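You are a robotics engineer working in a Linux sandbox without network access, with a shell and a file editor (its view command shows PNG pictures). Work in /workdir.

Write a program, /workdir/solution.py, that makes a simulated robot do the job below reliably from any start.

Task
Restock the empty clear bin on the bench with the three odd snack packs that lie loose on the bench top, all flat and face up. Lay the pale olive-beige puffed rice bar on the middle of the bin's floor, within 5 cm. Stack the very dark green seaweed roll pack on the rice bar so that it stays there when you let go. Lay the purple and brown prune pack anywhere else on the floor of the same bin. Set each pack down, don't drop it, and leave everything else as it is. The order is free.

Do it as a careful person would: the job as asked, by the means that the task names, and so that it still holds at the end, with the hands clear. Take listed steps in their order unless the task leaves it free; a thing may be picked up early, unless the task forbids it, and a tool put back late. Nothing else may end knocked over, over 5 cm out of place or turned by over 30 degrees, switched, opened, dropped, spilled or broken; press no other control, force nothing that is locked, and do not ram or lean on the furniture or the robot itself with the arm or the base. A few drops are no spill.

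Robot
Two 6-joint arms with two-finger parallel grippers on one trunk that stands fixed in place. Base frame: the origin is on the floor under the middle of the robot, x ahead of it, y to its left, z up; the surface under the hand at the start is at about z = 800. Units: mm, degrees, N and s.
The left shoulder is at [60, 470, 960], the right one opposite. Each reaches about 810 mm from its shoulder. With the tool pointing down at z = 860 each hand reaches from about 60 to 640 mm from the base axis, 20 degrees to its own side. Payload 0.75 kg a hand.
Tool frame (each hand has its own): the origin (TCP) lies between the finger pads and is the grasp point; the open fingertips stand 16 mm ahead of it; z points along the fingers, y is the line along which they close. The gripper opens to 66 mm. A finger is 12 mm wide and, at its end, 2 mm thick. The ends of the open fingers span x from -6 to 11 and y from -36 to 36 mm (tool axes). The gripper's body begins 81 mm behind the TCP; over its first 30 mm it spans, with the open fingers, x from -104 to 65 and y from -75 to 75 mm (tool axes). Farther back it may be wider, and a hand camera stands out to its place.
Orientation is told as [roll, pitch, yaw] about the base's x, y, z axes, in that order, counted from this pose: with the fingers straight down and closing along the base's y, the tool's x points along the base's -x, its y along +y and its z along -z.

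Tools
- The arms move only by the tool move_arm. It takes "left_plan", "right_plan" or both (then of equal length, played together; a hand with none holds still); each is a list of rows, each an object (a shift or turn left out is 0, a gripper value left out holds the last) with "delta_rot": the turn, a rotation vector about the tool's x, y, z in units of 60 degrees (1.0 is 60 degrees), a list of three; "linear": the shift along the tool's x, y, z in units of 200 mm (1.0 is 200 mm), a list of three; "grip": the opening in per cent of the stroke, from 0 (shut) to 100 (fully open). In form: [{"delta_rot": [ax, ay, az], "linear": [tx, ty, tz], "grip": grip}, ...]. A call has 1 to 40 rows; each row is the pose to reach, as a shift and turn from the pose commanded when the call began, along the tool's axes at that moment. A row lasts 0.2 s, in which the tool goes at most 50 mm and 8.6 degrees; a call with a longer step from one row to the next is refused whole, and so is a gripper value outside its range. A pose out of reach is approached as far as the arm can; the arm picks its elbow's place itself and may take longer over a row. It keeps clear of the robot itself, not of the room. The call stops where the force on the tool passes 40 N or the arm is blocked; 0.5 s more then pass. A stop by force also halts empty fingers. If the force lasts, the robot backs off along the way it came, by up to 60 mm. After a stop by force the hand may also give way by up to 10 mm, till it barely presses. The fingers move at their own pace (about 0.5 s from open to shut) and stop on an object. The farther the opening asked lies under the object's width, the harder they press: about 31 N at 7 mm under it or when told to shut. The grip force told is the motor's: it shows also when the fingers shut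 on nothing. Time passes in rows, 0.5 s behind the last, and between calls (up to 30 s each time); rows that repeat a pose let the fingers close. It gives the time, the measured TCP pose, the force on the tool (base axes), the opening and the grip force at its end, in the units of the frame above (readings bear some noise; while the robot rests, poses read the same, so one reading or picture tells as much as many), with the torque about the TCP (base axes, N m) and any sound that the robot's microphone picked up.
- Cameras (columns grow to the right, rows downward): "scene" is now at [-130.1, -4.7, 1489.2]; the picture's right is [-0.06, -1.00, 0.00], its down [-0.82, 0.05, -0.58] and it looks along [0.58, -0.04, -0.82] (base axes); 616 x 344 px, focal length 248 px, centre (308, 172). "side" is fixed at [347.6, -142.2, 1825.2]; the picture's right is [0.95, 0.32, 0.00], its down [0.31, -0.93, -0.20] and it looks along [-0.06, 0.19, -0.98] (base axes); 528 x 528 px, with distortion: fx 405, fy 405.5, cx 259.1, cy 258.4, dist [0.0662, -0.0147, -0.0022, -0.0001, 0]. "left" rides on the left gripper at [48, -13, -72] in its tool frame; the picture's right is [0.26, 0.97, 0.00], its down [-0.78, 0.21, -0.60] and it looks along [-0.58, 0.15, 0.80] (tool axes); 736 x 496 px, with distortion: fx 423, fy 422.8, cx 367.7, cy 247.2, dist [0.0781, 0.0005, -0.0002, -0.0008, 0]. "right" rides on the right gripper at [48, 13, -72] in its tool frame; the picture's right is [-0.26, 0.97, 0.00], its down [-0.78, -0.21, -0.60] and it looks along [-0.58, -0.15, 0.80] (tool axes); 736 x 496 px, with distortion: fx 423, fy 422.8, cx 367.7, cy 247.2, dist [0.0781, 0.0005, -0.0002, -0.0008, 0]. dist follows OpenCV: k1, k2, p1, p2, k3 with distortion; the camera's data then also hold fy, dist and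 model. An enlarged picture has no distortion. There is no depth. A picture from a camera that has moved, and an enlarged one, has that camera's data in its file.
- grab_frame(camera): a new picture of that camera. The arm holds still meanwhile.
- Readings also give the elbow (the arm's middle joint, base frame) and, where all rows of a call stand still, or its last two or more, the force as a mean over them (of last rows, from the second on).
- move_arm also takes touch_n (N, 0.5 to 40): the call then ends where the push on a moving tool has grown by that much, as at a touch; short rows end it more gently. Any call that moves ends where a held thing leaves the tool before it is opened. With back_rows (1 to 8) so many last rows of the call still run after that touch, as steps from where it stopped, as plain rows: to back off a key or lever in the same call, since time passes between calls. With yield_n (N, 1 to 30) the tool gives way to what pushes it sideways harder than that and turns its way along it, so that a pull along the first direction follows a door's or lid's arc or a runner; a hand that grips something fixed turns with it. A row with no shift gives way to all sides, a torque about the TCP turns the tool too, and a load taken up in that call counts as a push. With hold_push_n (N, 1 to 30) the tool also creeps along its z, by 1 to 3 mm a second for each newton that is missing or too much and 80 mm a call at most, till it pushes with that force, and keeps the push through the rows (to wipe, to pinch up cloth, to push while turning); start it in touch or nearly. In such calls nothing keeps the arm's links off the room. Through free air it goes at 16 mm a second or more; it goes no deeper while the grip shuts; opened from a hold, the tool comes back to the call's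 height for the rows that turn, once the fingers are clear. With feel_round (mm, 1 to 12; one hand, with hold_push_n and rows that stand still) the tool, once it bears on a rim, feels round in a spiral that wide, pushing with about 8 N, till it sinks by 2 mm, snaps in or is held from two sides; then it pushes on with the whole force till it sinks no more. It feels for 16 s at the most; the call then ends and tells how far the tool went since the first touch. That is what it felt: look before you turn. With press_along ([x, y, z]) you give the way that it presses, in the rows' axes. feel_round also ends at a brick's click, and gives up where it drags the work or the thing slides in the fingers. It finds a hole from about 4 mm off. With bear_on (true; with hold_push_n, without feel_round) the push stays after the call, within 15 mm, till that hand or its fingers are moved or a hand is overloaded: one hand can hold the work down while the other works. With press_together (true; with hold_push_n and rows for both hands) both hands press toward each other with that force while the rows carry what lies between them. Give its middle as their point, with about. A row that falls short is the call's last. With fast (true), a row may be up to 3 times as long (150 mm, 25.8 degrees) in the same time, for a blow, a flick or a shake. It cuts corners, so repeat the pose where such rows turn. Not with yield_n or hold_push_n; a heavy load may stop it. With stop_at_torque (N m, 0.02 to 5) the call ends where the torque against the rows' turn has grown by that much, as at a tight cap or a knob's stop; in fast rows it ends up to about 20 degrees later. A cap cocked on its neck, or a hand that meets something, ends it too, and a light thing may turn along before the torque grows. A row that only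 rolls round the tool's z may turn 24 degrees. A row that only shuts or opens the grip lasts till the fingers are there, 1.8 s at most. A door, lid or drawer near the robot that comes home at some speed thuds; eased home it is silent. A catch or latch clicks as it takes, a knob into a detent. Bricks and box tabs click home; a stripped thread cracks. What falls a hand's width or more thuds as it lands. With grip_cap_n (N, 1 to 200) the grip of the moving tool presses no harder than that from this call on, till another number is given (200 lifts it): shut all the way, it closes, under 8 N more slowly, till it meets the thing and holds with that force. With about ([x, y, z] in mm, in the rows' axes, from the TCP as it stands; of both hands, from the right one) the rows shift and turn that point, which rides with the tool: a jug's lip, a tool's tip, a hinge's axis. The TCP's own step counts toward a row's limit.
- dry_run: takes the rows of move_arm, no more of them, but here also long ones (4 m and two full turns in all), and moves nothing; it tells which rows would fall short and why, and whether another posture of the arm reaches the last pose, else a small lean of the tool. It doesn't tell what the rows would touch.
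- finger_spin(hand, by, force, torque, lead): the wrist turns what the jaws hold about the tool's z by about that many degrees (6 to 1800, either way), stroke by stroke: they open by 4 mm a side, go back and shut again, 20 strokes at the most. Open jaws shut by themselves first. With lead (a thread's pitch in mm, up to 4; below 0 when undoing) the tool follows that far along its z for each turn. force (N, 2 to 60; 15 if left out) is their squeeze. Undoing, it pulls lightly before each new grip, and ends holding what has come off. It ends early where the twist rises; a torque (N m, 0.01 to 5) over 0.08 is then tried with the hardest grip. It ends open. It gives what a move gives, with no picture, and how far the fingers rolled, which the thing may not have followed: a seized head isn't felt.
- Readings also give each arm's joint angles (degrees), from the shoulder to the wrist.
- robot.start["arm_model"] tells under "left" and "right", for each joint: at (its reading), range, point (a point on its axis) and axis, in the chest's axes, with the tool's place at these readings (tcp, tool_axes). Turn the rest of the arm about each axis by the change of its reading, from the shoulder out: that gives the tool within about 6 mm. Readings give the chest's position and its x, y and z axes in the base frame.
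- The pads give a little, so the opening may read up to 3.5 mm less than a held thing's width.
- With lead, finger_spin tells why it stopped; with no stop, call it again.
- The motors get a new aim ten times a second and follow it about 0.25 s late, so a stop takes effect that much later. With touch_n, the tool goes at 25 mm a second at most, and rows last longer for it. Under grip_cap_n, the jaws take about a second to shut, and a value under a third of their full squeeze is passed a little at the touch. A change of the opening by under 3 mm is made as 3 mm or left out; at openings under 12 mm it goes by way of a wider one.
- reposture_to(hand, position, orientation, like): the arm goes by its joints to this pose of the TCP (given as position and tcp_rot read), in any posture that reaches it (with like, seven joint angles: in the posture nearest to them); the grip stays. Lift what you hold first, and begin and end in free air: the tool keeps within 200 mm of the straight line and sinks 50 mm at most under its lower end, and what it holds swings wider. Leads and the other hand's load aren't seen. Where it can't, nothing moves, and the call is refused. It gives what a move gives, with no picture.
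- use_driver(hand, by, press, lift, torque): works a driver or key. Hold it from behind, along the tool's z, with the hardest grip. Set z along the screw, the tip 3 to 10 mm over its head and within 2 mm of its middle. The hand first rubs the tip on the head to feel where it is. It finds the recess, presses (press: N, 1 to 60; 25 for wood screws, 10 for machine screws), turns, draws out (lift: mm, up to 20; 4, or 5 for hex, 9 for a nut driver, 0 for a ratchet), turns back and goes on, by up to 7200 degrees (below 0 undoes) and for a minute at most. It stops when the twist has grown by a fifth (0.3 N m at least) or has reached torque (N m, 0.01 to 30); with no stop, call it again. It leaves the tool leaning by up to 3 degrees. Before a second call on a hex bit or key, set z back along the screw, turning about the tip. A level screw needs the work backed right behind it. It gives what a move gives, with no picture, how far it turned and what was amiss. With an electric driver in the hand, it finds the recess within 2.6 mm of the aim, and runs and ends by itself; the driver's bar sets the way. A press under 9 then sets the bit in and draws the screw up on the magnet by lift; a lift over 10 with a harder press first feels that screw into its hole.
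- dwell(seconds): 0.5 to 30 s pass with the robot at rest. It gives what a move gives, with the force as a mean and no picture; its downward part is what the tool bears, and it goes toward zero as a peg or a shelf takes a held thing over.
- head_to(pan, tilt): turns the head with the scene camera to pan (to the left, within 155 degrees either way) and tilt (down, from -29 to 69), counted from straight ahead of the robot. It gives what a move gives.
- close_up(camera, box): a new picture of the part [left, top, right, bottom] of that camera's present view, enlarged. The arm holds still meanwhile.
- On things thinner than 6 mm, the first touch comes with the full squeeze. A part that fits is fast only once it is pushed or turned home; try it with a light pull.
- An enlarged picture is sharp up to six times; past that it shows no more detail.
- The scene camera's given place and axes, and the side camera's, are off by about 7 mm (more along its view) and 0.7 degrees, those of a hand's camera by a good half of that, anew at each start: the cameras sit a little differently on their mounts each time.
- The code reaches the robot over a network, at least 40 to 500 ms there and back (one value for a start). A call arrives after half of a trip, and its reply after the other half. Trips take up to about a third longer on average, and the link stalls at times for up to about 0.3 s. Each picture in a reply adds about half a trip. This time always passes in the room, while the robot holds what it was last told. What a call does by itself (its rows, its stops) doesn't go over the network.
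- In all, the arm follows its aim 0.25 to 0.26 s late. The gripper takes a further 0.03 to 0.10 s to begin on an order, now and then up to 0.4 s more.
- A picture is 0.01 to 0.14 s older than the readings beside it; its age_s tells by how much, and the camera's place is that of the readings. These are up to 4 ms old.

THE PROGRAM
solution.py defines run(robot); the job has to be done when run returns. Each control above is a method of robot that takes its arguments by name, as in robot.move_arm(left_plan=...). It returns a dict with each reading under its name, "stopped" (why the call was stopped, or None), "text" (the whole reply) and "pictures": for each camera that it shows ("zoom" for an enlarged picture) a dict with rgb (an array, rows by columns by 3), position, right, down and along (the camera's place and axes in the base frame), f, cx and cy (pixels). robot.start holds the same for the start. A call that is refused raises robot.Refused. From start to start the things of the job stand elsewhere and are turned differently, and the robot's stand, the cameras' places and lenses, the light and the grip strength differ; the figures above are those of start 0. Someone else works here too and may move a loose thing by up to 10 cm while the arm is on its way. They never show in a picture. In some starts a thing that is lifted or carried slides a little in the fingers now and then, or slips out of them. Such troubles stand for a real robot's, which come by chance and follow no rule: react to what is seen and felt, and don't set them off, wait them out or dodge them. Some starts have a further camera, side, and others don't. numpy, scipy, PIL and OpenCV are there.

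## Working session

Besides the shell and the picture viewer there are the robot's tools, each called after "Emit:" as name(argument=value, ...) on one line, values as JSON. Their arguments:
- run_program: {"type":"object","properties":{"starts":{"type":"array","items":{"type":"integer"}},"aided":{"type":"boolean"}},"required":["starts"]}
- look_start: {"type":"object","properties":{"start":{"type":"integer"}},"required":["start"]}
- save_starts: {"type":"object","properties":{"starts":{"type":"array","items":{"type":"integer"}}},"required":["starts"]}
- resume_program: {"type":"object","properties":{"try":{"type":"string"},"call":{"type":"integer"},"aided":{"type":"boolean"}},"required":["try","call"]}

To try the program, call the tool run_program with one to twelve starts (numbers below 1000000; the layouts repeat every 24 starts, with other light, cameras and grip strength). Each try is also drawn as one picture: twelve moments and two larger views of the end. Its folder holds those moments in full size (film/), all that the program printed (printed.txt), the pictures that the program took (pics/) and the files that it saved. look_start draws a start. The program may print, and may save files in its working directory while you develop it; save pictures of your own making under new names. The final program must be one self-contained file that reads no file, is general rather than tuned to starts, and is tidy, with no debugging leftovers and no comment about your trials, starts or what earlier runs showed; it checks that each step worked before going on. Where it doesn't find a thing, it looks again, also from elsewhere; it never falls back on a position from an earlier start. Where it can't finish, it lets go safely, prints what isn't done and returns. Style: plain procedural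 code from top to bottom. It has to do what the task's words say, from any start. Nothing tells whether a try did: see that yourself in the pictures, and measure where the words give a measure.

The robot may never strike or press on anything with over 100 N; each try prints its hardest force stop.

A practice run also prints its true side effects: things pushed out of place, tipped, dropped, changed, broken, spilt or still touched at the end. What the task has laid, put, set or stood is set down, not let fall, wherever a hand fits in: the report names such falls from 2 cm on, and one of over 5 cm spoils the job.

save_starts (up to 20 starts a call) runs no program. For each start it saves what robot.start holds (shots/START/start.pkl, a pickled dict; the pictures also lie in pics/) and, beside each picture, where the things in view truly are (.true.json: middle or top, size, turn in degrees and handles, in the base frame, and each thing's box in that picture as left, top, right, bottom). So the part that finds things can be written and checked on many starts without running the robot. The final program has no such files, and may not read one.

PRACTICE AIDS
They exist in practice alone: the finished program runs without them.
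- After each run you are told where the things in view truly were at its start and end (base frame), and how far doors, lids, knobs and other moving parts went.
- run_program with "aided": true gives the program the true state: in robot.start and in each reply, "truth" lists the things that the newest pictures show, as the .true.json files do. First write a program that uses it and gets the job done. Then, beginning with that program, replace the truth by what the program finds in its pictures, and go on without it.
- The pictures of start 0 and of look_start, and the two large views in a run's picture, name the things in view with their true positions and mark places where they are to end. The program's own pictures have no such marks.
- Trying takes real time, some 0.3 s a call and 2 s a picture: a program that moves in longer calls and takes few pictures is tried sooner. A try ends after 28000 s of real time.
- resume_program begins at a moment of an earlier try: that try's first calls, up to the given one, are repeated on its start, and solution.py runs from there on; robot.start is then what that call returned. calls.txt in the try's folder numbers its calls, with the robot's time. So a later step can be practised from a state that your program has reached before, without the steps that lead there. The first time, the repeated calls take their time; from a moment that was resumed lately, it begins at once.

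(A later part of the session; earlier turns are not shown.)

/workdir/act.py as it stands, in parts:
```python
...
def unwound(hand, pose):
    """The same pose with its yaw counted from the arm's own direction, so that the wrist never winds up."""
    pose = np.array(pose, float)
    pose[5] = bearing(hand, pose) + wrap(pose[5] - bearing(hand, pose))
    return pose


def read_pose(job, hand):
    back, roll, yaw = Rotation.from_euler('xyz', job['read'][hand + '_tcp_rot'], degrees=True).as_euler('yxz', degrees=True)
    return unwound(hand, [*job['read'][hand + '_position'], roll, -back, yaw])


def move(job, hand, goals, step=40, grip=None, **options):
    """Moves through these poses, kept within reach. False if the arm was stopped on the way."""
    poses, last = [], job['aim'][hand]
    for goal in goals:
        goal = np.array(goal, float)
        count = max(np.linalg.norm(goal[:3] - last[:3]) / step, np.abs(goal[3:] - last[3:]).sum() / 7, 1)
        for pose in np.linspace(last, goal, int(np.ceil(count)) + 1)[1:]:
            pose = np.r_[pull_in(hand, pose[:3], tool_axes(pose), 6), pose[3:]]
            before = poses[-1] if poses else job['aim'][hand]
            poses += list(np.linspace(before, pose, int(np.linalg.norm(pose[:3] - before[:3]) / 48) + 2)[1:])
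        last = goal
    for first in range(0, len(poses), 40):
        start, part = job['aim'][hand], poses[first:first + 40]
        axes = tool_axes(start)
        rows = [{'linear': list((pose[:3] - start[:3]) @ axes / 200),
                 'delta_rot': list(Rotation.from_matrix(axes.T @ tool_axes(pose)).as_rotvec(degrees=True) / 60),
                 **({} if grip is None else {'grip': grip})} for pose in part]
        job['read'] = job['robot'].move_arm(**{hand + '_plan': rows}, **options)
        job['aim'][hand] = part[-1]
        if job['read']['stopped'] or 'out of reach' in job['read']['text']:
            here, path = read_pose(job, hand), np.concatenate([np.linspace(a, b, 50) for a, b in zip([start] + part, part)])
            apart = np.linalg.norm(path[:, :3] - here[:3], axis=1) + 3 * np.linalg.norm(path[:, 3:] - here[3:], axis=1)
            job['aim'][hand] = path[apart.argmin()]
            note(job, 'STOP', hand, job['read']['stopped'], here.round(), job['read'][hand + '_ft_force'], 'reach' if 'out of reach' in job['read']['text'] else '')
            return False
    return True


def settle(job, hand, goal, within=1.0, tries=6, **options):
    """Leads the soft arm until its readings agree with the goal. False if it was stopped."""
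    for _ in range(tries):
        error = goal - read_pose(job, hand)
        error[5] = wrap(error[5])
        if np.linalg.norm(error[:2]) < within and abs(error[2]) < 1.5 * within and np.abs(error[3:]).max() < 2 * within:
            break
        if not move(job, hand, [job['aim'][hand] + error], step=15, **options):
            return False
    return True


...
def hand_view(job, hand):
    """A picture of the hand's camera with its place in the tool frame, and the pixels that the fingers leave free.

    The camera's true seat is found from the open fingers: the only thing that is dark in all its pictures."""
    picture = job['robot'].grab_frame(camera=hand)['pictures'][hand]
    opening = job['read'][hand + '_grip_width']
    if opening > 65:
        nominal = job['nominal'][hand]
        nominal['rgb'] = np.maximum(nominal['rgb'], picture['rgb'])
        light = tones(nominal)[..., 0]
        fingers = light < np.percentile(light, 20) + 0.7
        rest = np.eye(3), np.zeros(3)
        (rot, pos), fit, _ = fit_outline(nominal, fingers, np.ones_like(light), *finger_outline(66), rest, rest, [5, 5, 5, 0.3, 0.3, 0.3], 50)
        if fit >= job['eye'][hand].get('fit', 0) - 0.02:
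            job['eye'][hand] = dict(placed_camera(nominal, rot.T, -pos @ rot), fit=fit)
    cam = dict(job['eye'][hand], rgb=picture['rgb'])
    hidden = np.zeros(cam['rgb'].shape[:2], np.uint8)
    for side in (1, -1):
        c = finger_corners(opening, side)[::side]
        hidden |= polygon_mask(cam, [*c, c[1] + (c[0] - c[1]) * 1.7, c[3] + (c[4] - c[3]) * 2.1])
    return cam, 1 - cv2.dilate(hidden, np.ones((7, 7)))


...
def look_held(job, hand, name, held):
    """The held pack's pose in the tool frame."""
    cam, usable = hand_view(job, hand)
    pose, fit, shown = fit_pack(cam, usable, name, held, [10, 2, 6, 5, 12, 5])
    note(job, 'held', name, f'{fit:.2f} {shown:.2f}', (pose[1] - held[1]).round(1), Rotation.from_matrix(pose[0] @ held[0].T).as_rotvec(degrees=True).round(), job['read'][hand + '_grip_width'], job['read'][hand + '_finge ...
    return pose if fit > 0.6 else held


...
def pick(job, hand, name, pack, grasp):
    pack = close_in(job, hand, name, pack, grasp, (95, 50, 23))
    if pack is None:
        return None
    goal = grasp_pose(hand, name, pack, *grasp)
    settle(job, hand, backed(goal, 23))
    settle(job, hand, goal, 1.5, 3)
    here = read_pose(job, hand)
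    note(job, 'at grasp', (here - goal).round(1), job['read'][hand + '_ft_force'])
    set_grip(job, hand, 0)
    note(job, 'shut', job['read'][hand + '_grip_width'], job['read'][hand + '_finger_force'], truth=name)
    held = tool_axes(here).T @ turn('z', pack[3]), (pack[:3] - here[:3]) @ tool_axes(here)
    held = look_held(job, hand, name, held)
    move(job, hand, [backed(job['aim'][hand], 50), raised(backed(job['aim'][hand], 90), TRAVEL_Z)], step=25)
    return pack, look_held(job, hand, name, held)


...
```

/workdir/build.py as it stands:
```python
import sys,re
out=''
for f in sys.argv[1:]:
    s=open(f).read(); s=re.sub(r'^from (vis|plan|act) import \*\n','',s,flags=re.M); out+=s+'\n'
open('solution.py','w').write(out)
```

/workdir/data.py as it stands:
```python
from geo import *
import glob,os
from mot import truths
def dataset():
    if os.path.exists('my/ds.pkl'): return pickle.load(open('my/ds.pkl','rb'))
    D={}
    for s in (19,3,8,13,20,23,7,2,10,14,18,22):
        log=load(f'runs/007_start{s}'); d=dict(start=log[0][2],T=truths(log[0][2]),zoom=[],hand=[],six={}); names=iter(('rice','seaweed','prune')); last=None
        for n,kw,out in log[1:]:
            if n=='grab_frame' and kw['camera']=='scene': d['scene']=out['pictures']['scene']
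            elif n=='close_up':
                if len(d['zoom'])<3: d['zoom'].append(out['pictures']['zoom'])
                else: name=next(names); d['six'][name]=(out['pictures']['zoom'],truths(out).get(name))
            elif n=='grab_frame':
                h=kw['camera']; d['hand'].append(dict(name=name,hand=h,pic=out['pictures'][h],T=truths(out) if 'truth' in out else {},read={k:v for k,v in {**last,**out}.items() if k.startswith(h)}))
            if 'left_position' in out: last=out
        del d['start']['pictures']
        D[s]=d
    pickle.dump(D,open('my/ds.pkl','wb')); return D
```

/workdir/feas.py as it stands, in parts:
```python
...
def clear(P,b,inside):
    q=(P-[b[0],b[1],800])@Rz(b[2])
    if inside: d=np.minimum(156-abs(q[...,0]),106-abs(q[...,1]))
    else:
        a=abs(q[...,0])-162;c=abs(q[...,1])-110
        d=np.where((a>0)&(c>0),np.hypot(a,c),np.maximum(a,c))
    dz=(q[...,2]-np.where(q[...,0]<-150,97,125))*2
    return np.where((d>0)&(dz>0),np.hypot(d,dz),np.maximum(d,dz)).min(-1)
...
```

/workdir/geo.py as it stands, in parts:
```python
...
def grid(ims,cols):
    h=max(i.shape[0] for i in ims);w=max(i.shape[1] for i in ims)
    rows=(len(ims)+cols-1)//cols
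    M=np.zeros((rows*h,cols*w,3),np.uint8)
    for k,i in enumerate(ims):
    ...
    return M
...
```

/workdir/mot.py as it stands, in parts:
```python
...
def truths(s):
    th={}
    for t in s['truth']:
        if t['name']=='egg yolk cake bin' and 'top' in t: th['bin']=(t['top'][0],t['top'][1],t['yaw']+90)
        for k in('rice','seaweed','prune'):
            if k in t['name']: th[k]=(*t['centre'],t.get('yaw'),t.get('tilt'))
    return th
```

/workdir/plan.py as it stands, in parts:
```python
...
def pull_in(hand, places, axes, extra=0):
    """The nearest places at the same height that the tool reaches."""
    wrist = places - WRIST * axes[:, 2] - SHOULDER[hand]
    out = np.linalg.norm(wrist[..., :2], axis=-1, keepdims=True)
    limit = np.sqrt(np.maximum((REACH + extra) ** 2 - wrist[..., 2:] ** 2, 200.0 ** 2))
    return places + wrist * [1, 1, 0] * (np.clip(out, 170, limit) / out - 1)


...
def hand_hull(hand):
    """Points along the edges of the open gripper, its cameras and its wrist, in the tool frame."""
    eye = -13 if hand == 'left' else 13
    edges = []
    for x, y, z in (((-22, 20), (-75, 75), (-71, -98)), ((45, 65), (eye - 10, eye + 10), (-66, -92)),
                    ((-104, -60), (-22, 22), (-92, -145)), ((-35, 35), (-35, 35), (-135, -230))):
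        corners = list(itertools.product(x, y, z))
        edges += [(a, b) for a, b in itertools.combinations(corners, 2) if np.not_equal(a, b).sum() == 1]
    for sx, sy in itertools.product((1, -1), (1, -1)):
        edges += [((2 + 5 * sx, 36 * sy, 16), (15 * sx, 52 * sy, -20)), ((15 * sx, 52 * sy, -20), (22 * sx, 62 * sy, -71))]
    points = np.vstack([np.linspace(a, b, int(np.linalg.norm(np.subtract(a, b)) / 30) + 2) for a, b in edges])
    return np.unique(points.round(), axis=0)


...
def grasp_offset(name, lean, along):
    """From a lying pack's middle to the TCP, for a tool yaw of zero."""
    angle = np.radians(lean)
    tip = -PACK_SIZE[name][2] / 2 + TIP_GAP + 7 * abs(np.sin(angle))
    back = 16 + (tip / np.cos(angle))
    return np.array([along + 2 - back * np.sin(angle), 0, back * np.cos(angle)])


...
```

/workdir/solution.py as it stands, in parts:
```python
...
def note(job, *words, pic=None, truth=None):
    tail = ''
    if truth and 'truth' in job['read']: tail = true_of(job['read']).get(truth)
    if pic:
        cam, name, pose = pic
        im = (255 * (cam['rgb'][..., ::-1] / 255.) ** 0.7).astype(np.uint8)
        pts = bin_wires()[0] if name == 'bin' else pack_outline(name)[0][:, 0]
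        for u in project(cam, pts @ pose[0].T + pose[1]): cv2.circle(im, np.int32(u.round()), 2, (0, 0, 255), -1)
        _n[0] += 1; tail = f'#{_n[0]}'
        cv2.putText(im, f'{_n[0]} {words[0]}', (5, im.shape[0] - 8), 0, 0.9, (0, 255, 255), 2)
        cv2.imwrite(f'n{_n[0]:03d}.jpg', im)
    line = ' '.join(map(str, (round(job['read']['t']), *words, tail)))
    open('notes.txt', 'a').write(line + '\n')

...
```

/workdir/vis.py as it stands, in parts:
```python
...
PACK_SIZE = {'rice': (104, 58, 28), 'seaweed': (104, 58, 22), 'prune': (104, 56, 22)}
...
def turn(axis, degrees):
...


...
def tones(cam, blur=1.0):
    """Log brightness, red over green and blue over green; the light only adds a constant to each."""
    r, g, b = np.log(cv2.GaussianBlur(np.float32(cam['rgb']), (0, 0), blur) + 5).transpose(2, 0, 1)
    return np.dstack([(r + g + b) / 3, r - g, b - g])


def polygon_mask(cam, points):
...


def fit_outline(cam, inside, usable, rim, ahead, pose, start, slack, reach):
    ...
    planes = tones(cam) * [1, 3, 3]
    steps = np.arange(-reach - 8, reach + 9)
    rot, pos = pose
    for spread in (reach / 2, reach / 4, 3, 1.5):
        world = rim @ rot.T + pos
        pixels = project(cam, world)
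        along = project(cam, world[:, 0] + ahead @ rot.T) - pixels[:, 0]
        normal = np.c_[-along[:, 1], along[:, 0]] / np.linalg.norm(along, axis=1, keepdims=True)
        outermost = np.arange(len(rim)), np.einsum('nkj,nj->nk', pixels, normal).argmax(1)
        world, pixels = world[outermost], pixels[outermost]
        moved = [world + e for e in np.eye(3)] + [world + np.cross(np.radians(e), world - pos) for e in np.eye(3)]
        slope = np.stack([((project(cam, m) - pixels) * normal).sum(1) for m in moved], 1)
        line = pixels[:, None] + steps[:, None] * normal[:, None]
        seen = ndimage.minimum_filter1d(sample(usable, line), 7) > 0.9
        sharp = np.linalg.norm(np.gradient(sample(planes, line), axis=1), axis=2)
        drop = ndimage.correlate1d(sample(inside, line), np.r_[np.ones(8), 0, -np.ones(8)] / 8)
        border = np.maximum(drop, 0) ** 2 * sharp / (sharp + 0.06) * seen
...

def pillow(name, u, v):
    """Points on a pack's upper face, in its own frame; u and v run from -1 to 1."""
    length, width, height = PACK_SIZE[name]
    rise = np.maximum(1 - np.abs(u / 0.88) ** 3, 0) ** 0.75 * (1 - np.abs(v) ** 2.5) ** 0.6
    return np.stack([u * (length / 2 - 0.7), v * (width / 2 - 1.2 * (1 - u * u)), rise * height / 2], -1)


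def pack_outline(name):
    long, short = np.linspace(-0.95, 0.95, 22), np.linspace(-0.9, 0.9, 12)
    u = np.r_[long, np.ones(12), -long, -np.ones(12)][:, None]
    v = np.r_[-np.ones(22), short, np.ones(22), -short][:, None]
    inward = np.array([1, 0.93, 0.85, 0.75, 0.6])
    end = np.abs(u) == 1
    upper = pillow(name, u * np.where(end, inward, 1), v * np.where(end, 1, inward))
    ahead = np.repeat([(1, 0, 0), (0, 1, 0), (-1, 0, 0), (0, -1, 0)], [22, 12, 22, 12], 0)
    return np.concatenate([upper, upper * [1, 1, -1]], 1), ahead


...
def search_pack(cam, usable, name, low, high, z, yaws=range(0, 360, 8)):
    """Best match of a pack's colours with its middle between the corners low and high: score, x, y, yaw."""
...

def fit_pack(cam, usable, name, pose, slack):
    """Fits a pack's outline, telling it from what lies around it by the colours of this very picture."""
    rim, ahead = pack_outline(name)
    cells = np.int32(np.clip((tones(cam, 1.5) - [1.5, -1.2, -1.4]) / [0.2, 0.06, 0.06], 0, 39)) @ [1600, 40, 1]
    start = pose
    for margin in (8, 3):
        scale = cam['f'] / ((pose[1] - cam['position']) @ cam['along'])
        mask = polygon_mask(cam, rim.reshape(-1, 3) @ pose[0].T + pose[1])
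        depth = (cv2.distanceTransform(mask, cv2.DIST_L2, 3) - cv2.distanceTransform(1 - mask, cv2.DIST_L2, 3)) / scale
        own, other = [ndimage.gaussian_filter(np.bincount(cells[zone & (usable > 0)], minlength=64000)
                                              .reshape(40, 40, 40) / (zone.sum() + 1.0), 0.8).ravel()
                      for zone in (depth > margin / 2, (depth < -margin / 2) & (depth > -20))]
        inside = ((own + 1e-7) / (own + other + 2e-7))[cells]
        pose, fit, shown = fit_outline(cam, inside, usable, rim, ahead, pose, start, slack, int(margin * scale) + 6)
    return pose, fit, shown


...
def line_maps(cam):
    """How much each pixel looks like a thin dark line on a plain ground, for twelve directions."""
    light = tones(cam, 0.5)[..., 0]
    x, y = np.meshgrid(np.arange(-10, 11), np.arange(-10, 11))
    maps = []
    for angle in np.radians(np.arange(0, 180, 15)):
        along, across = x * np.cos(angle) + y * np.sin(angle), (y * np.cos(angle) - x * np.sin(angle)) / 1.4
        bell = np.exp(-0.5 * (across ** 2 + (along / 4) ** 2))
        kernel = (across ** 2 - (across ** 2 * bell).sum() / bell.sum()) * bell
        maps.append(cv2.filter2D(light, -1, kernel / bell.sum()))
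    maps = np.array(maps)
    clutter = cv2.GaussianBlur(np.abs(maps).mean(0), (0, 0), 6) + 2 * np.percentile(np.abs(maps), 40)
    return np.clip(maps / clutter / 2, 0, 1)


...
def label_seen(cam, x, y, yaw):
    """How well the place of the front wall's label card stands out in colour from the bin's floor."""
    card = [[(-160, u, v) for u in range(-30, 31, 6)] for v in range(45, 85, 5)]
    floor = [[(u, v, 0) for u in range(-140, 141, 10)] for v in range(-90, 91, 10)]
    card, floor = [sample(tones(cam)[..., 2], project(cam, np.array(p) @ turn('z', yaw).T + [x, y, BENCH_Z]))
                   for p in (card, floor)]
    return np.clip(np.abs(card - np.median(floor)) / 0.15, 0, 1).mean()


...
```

View /workdir/my/a.png

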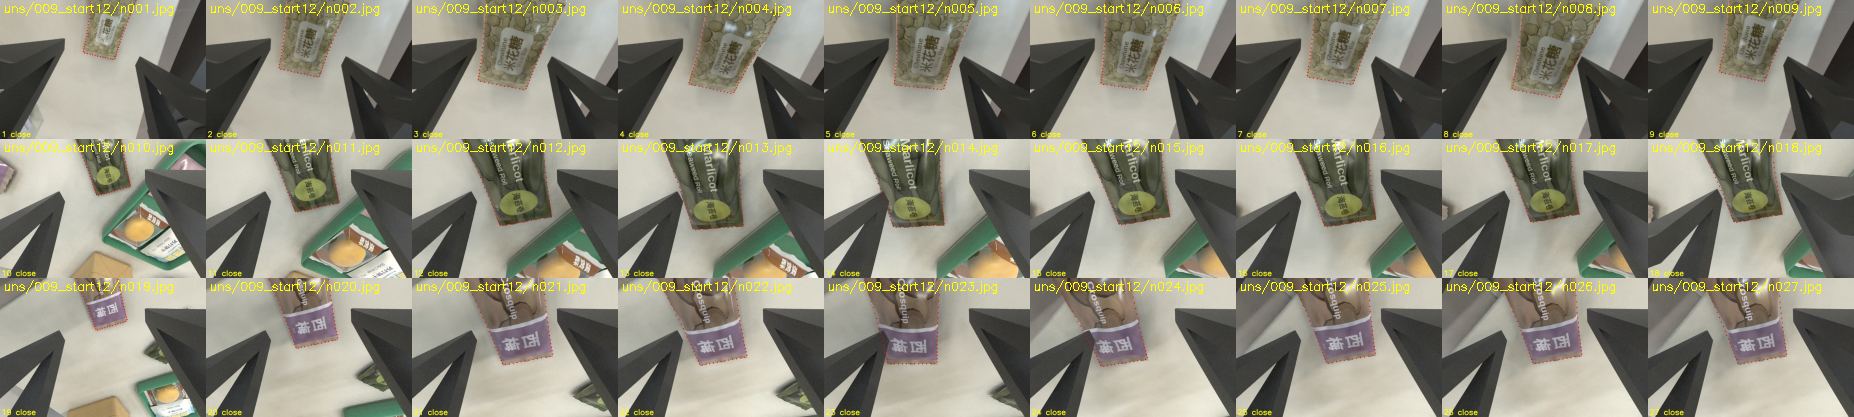

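```bash
cd /workdir; ls runs/009_start12/pics/*.png | sed 's/.*\///' | tr '\n' ' '; python - <<'E'
import cv2,glob
from geo import grid
L=sorted(glob.glob('runs/009_start12/pics/*_left.png'))[1:];R=sorted(glob.glob('runs/009_start12/pics/*_right.png'))[1:]
f=[L[i] for i in(2,-4,-2,-1)]+[R[i] for i in(2,11,13,14)]+[R[i] for i in(17,-4,-2,-1)]
cv2.imwrite('my/a.png',grid([(255*(cv2.imread(x)[:420,130:600]/255.)**.7).astype('uint8') for x in f],4))
E
```

```text
000_left.png 000_right.png 000_scene.png 000_side.png 006_left.png 010_left.png 014_left.png 032_left.png 041_left.png 055_left.png 064_left.png 077_left.png 086_left.png 101_left.png 110_left.png 119_left.png 128_left.png 140_left.png 149_left.png 155_right.png 158_right.png 161_right.png 169_right.png 178_right.png 188_right.png 197_right.png 208_right.png 217_right.png 225_right.png 233_right.png 247_right.png 256_right.png 264_right.png 272_right.png 276_right.png 280_right.png 284_right.png 298_right.png 306_right.png 320_right.png 328_right.png 341_right.png 350_right.png 360_right.png 369_right.png 376_right.png 385_right.png 395_right.png 404_right.png 
```

View /workdir/my/a.png

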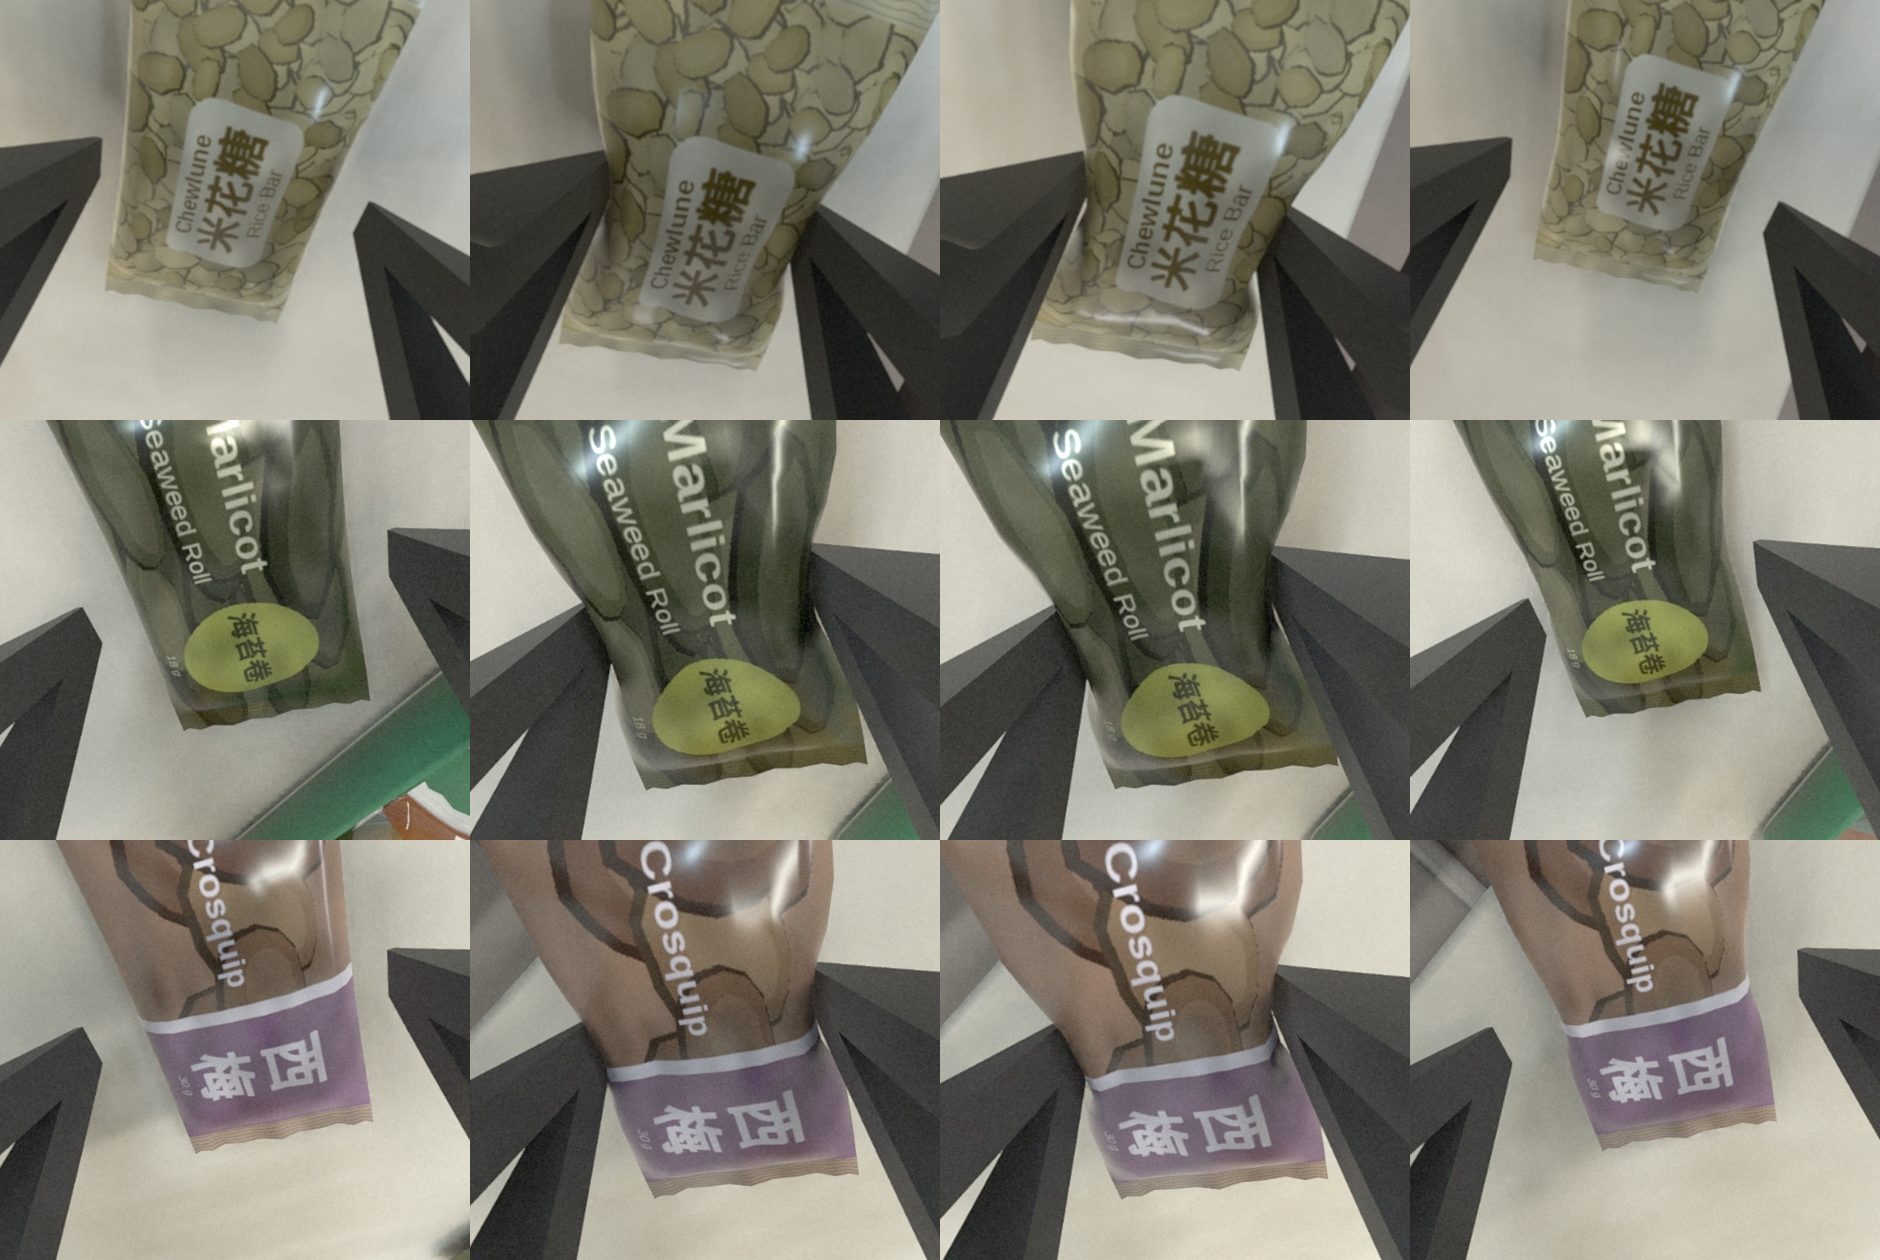

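```bash
cd /workdir; python - <<'E'
s=open('vis.py').read()
s=s.replace('''def pillow(name, u, v):
    """Points on a pack's upper face, in its own frame; u and v run from -1 to 1."""
    length, width, height = PACK_SIZE[name]
''','''def pillow(name, u, v, pinch=0.0):
    """Points on a pack's upper face, in its own frame; u and v run from -1 to 1. Fingers pinch its waist."""
    length, width, height = PACK_SIZE[name]
    half = width / 2 - WAIST[name] * (1 - u * u) - pinch * np.exp(-(u / 0.4) ** 2)
''').replace("v * (width / 2 - 1.2 * (1 - u * u))","v * half")
s=s.replace("def pack_outline(name):","def pack_outline(name, pinch=0.0):").replace("v * np.where(end, 1, inward))","v * np.where(end, 1, inward), pinch)")
s=s.replace("def fit_pack(cam, usable, name, pose, slack):","def fit_pack(cam, usable, name, pose, slack, pinch=0.0):").replace("rim, ahead = pack_outline(name)","rim, ahead = pack_outline(name, pinch)")
s=s.replace("PRINT = ","WAIST = {'rice': 2.0, 'seaweed': 2.1, 'prune': 1.1}\nPRINT = ",1)
open('vis.py','w').write(s)
E
cat > t11.py <<'E'
from data import *
import vis,time
D=dataset()
for s in D:
    c=D[s]['scene']; txt=f'{s:2d} '
    for name in vis.PACK_SIZE:
        t=D[s]['T'][name]; us=np.ones(c['rgb'].shape[:2],np.uint8); t0=time.time()
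        a=vis.search_pack(c,us,name,(200,-520),(620,520),t[2])
        us&=1-vis.polygon_mask(c,np.array([(x,y,0) for x in(-62,62) for y in(-40,40)])@vis.turn('z',a[3]).T+[a[1],a[2],t[2]])
        b=vis.search_pack(c,us,name,(200,-520),(620,520),t[2])
        txt+=f'{name[0]} {a[0]:.2f} d{np.hypot(a[1]-t[0],a[2]-t[1]):3.0f} y{(a[3]-t[3]+90)%180-90:3.0f} 2nd {b[0]:.2f} ({b[1]:.0f},{b[2]:.0f}) | '
    print(txt,round(time.time()-t0,1))
E
python t11.py; python t7.py | grep -v "^(" | python -c "
import sys,re,numpy as np
z={}
for l in sys.stdin:
    p=l.split('|')
    if len(p)==3:
        m=re.search(r'([rsp]) (\S+) (\S+) (\S+) \[([^\]]*)\]',p[2])
        if float(m[3])>.8 and float(m[4])>.5: z.setdefault(m[1],[]).append((float(m[5].split()[2]),float(m[3])))
print({k:np.mean(v,0).round(2) for k,v in z.items()})"
```

```text
19 r 0.57 d 15 y  0 2nd 0.27 (581,-439) | s 0.57 d  4 y -3 2nd 0.14 (581,-82) | p 0.60 d  1 y -4 2nd 0.27 (524,8) |  0.5
 3 r 0.61 d 19 y  0 2nd 0.27 (569,-385) | s 0.54 d 22 y  4 2nd 0.13 (491,416) | p 0.61 d 19 y -4 2nd 0.31 (497,92) |  0.5
 8 r 0.56 d 13 y -1 2nd 0.27 (542,-379) | s 0.49 d 18 y  1 2nd 0.13 (512,428) | p 0.55 d 17 y  1 2nd 0.31 (509,68) |  0.5
13 r 0.48 d  8 y -7 2nd 0.26 (614,-331) | s 0.49 d  6 y  1 2nd 0.14 (569,485) | p 0.55 d  6 y  0 2nd 0.31 (569,119) |  0.5
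20 r 0.62 d 10 y -2 2nd 0.27 (617,-430) | s 0.53 d 14 y -2 2nd 0.15 (578,380) | p 0.56 d  9 y -1 2nd 0.33 (569,20) |  0.5
23 r 0.63 d  3 y -2 2nd 0.27 (581,-328) | s 0.54 d  7 y -5 2nd 0.14 (512,479) | p 0.53 d  5 y -2 2nd 0.28 (521,119) |  0.5
 7 r 0.58 d  6 y -1 2nd 0.27 (614,-331) | s 0.42 d  6 y -1 2nd 0.15 (566,485) | p 0.61 d  6 y  2 2nd 0.27 (566,119) |  0.5
 2 r 0.57 d 19 y -3 2nd 0.26 (620,-328) | s 0.44 d 17 y -9 2nd 0.16 (599,491) | p 0.57 d 14 y -2 2nd 0.32 (590,125) |  0.5
10 r 0.63 d 11 y -2 2nd 0.27 (563,-376) | s 0.57 d 18 y -3 2nd 0.12 (503,425) | p 0.60 d 19 y  0 2nd 0.31 (512,68) |  0.5
14 r 0.61 d  4 y -1 2nd 0.27 (602,-424) | s 0.57 d 14 y -1 2nd 0.13 (572,374) | p 0.55 d 15 y -5 2nd 0.31 (566,14) |  0.3
18 r 0.65 d  8 y  2 2nd 0.26 (575,-355) | s 0.56 d 15 y  3 2nd 0.15 (530,479) | p 0.64 d 10 y -2 2nd 0.31 (527,140) |  0.4
22 r 0.61 d  9 y -2 2nd 0.27 (593,-400) | s 0.52 d 14 y -2 2nd 0.18 (584,44) | p 0.57 d 13 y -1 2nd 0.30 (524,86) |  0.4
{'r': array([0.5 , 0.96]), 's': array([0.5 , 0.97]), 'p': array([0.3 , 0.97])}Traceback (most recent call last):
  File "/workdir/t7.py", line 56, in <module>
    cv2.imwrite('my/a.png',grid(ims,6))
                           ~~~~^^^^^^^
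  File "/workdir/geo.py", line 19, in grid
    h=max(i.shape[0] for i in ims);w=max(i.shape[1] for i in ims)
ValueError: max() iterable argument is empty
```

```bash
cd /workdir; cat > src.py <<'E'
"""Restocks the empty clear bin: rice bar in the middle, seaweed pack on top of it, prune pack beside them.

The program looks over the bench, does the first thing that is still amiss, and looks again, until all is in place.
Units are mm and degrees. A hand's pose is x, y, z, roll, lean, yaw; a pack is x, y, z, yaw, tilt; the bin is x, y, yaw.
"""
import itertools

import cv2
import numpy as np
from scipy import ndimage
from scipy.spatial.transform import Rotation

BENCH_Z = 800.0
FLOOR_Z = BENCH_Z + 4
BIN_HALF = (158, 108)
PACK_SIZE = {'rice': (104, 58, 28), 'seaweed': (104, 58, 22), 'prune': (104, 56, 22)}
PACK_HALF = (52, 29)
WAIST = {'rice': 2.0, 'seaweed': 2.1, 'prune': 1.1}
# Mean and spread of each pack's main colour and of its mark, against the bench, as tones() gives them.
PRINT = {'rice': (((-0.5, 0.03, -0.22), (0.25, 0.04, 0.07)), ((-0.25, -0.01, -0.04), (0.25, 0.04, 0.07))),
         'seaweed': (((-1.15, -0.05, -0.18), (0.35, 0.04, 0.09)), ((-0.8, -0.07, -0.6), (0.35, 0.05, 0.2))),
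         'prune': (((-0.68, 0.16, -0.07), (0.3, 0.06, 0.08)), ((-0.6, 0.18, 0.27), (0.3, 0.08, 0.11)))}
STACK_RISE = 23.0

SHOULDER = {'left': np.array([60, 470, 960.0]), 'right': np.array([60, -470, 960.0])}
PARK = {'left': (300, 470, 1070, 0, 0, 0), 'right': (280, -440, 1090, 0, 0, 0)}
REACH, WRIST = 590.0, 200.0
OPEN, HOLD = 66.0, 44.0  # the packs are soft: a set opening carries them, a set force would crush them
TIP_GAP = 5.5
TRAVEL_Z = 975.0
LEANS = (-10, 0, 10, 20, 30, 40)
TURNS = np.arange(0, 360, 15)
UP = np.array([0, 0, 1.0])
CLUTTER_CORNER, CLUTTER_CELL = np.array([150, -600, BENCH_Z]), np.array([6, 6, 30])


# Geometry

def wrap(degrees):
    return (degrees + 180) % 360 - 180


def turn(axis, degrees):
    return Rotation.from_euler(axis, degrees, degrees=True).as_matrix()


def tool_axes(pose):
    """Lean tips the top of the tool toward its own x."""
    return turn('yxz', [-pose[4], pose[3], pose[5]]) @ np.diag([-1.0, 1, -1])


def bearing(hand, places):
    d = np.asarray(places)[..., :2] - SHOULDER[hand][:2]
    return np.degrees(np.arctan2(d[..., 1], d[..., 0]))


def unwound(hand, pose):
    """The same pose with its yaw counted from the arm's own direction, so that the wrist never winds up."""
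    return np.r_[pose[:5], bearing(hand, pose) + wrap(pose[5] - bearing(hand, pose))]


def raised(pose, z):
    return np.r_[pose[:2], z, pose[3:]]


def backed(pose, distance):
    return np.r_[pose[:3] - distance * tool_axes(pose)[:, 2], pose[3:]]


def from_bin(job, points):
    return np.asarray(points) @ turn('z', job['bin'][2]).T + [*job['bin'][:2], BENCH_Z]


def bin_local(job, places):
    return (np.asarray(places)[..., :2] - job['bin'][:2]) @ turn('z', job['bin'][2])[:2, :2]


def in_bin(job, places):
    return np.all(np.abs(bin_local(job, places)) < BIN_HALF, axis=-1)


def gap_to_box(points, box, half, top, side=1):
    """Least room (negative for a clash) between sets of points and an upright box at (x, y, yaw).

    With side -1 the points belong inside its walls. Room in height counts more, since it is better known."""
    local = (points[..., :2] - np.float32(box[:2])) @ np.float32(turn('z', box[2])[:2, :2])
    over_x, over_y = np.abs(local[..., 0]) - half[0], np.abs(local[..., 1]) - half[1]
    level = side * (np.hypot(np.maximum(over_x, 0), np.maximum(over_y, 0)) + np.minimum(np.maximum(over_x, over_y), 0))
    above = 1.6 * (points[..., 2] - (top(local) if callable(top) else top))
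    return (np.hypot(np.maximum(level, 0), np.maximum(above, 0)) + np.minimum(np.maximum(level, above), 0)).min(-1)


def wall_top(local):
    return BENCH_Z + np.where((local[..., 0] < -120) & (np.abs(local[..., 1]) < 85), 95, 125)


def gap_to_pack(points, pack):
    return gap_to_box(points, pack[[0, 1, 3]], PACK_HALF, pack[2] + 12)


def pack_rim(pack):
    return pack_outline('rice')[0][1::3, 0] @ turn('z', pack[3]).T + pack[:3]


def gap_between(pack, other):
    """The room between two packs as seen from above."""
    grid = np.array(list(itertools.product(np.linspace(-52, 52, 9), np.linspace(-28, 28, 5), [0])))
    return gap_to_box(grid @ turn('z', pack[3]).T + pack[:3], other[[0, 1, 3]], PACK_HALF, np.inf)


# Shapes

def pillow(name, u, v, pinch=0.0):
    """Points on a pack's upper face in its own frame, for u and v from -1 to 1. Fingers pinch its waist."""
    length, width, height = PACK_SIZE[name]
    half = width / 2 - WAIST[name] * (1 - u * u) - pinch * np.exp(-(u / 0.4) ** 2)
    rise = np.maximum(1 - np.abs(u / 0.88) ** 3, 0) ** 0.75 * (1 - np.abs(v) ** 2.5) ** 0.6
    return np.stack([u * (length / 2 - 0.7), v * half, rise * height / 2], -1)


def pack_outline(name, pinch=0.0):
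    """For places round a pack's seam: the points that may form its silhouette there, and the seam's direction."""
    long, short = np.linspace(-0.95, 0.95, 22), np.linspace(-0.9, 0.9, 12)
    u = np.r_[long, np.ones(12), -long, -np.ones(12)][:, None]
    v = np.r_[-np.ones(22), short, np.ones(22), -short][:, None]
    inward, end = np.array([1, 0.93, 0.85, 0.75, 0.6]), np.abs(u) == 1
    upper = pillow(name, u * np.where(end, inward, 1), v * np.where(end, 1, inward), pinch)
    ahead = np.repeat([(1, 0, 0), (0, 1, 0), (-1, 0, 0), (0, -1, 0)], [22, 12, 22, 12], 0)
    return np.concatenate([upper, upper * [1, 1, -1]], 1), ahead


def print_regions(name, u, v):
    """Where a pack's main colour and its mark lie, for places u, v (mm) on it."""
    body = (np.abs(u) < 51) & (np.abs(v) < 27)
    mark = {'rice': (np.abs(u) < 20) & (np.abs(v) < 13), 'seaweed': np.hypot((u - 28) / 12, v / 17) < 1,
            'prune': (u > 6) & (u < 45)}[name]
    return body & ~mark, body & mark


def finger_corners(opening, side):
    corners = np.array([(-14.8, 36.3, -20), (-2.5, 33, 16), (7.4, 33, 16), (7.4, 35.5, 16), (14.7, 51.6, -20)])
    return (corners + [0, (opening - OPEN) / 2, 0]) * [1, side, 1]


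def finger_outline():
    """The open fingers' silhouette as the hand's camera sees it, in the tool frame."""
    rim, ahead = [], []
    for side in (1, -1):
        corners = finger_corners(OPEN, side)[::side]
        for a, b in zip(corners, corners[1:]):
            if np.linalg.norm(b - a) > 5:
                rim += list(np.linspace(a, b, 14)[1:-1])
                ahead += [(a - b) / np.linalg.norm(b - a)] * 12
    return np.array(rim)[:, None], np.array(ahead)


def hand_hull(hand):
    """Points along the edges of the open gripper, its cameras and its wrist, in the tool frame."""
    eye = -13 if hand == 'left' else 13
    edges = []
    for x, y, z in (((-22, 20), (-75, 75), (-71, -98)), ((45, 65), (eye - 10, eye + 10), (-66, -92)),
                    ((-104, -60), (-22, 22), (-92, -145)), ((-35, 35), (-35, 35), (-135, -230))):
        corners = list(itertools.product(x, y, z))
        edges += [(a, b) for a, b in itertools.combinations(corners, 2) if np.not_equal(a, b).sum() == 1]
    for sx, sy in itertools.product((1, -1), (1, -1)):
        knee = (15 * sx, 52 * sy, -20)
        edges += [((2 + 5 * sx, 36 * sy, 16), knee), (knee, (22 * sx, 62 * sy, -71))]
    points = np.vstack([np.linspace(a, b, int(np.linalg.norm(np.subtract(a, b)) / 30) + 2) for a, b in edges])
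    return np.unique(points.round(), axis=0)


def bin_wires():
    """Points on the bin's rims and upright edges, their directions and their wires' numbers. Its x points to the back."""
    wires = [[(-158, -108, 95), (-158, 108, 95)], [(158, -108, 125), (158, 108, 125)]]
    for y in (-108, 108):
        wires += [[(158, y, 125), (0, y, 125)],
                  [(0, y, 125), (-120, y, 125), (-140, y, 120), (-153, y, 109), (-158, y, 95)],
                  [(-158, y, 95), (-158, y, 0)], [(158, y, 125), (158, y, 0)]]
    points, ahead, number = [], [], []
    for k, wire in enumerate(wires):
        for a, b in zip(np.array(wire, float), np.array(wire[1:], float)):
            count = int(np.linalg.norm(b - a) / 14) + 1
            points += [a + (b - a) * (i + 0.5) / count for i in range(count)]
            ahead += [(b - a) / np.linalg.norm(b - a)] * count
            number += [k] * count
    return np.array(points), np.array(ahead), np.array(number)


# Reading pictures

def project(cam, points):
    """Pixel places (column, row) of points."""
    d = np.asarray(points, float) - cam['position']
    depth = np.maximum(d @ cam['along'], 1.0)
    x, y = d @ cam['right'] / depth, d @ cam['down'] / depth
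    if 'dist' in cam:
        k1, k2, p1, p2 = cam['dist'][:4]
        r2 = np.minimum(x * x + y * y, 4.0)
        gain = 1 + k1 * r2 + k2 * r2 * r2
        x, y = x * gain + 2 * p1 * x * y + p2 * (r2 + 2 * x * x), y * gain + p1 * (r2 + 2 * y * y) + 2 * p2 * x * y
    return np.stack([cam['cx'] + cam['f'] * x, cam['cy'] + cam.get('fy', cam['f']) * y], -1) - 0.5


def along_ray(cam, point, z):
    """The point at height z that the camera sees in the same place."""
    return cam['position'] + (point - cam['position']) * (z - cam['position'][2]) / (point[2] - cam['position'][2])


def moved_camera(cam, rot, pos):
    return dict(cam, position=rot @ cam['position'] + pos, **{k: rot @ cam[k] for k in ('right', 'down', 'along')})


def sample(image, pixels):
    return cv2.remap(np.float32(image), np.float32(pixels), None, cv2.INTER_LINEAR)


def tones(cam, blur=1.0):
    """Log brightness, red over green and blue over green; the light only adds a constant to each."""
    r, g, b = np.log(cv2.GaussianBlur(np.float32(cam['rgb']), (0, 0), blur) + 5).transpose(2, 0, 1)
    return np.dstack([(r + g + b) / 3, r - g, b - g])


def bench_tone(colours):
    return np.median(colours[colours[:, 0] >= np.percentile(colours[:, 0], 60)], 0)


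def silhouette(cam, points, grow=0):
    mask = np.zeros(cam['rgb'].shape[:2], np.uint8)
    cv2.fillConvexPoly(mask, cv2.convexHull(np.int32(project(cam, np.reshape(points, (-1, 3))).round())), 1)
    return cv2.dilate(mask, np.ones((2 * grow + 1, 2 * grow + 1)))


def pack_silhouette(cam, name, pack, grow=0):
    return silhouette(cam, pack_outline(name)[0] @ turn('z', pack[3]).T + pack[:3], grow)


def fit_outline(cam, inside, usable, rim, ahead, pose, start, slack, reach):
    """Moves a rigid outline onto the border of the region 'inside', seeking 'reach' pixels to either side.

    A pose is a rotation matrix and a position here; slack (mm, degrees) holds it near the pose 'start'.
    Returns the pose, the share of the visible outline that lies on a border, and the share that is visible."""
    planes = tones(cam) * [1, 3, 3]
    steps = np.arange(-reach - 8, reach + 9)
    rot, pos = pose
    for spread in (reach / 2, reach / 4, 3, 1.5):
        world = rim @ rot.T + pos
        pixels = project(cam, world)
        along = project(cam, world[:, 0] + ahead @ rot.T) - pixels[:, 0]
        normal = np.c_[-along[:, 1], along[:, 0]] / np.linalg.norm(along, axis=1, keepdims=True)
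        outermost = np.arange(len(rim)), np.einsum('nkj,nj->nk', pixels, normal).argmax(1)
        world, pixels = world[outermost], pixels[outermost]
        moved = [world + e for e in np.eye(3)] + [world + np.cross(np.radians(e), world - pos) for e in np.eye(3)]
        slope = np.stack([((project(cam, m) - pixels) * normal).sum(1) for m in moved], 1)
        line = pixels[:, None] + steps[:, None] * normal[:, None]
        seen = ndimage.minimum_filter1d(sample(usable, line), 7) > 0.9
        sharp = np.linalg.norm(np.gradient(sample(planes, line), axis=1), axis=2)
        drop = ndimage.correlate1d(sample(inside, line), np.r_[np.ones(8), 0, -np.ones(8)] / 8)
        border = np.maximum(drop, 0) ** 2 * sharp / (sharp + 0.06) * seen
        off = np.r_[pos - start[1], Rotation.from_matrix(rot @ start[0].T).as_rotvec(degrees=True)]
        change = np.zeros(6)
        for _ in range(8):
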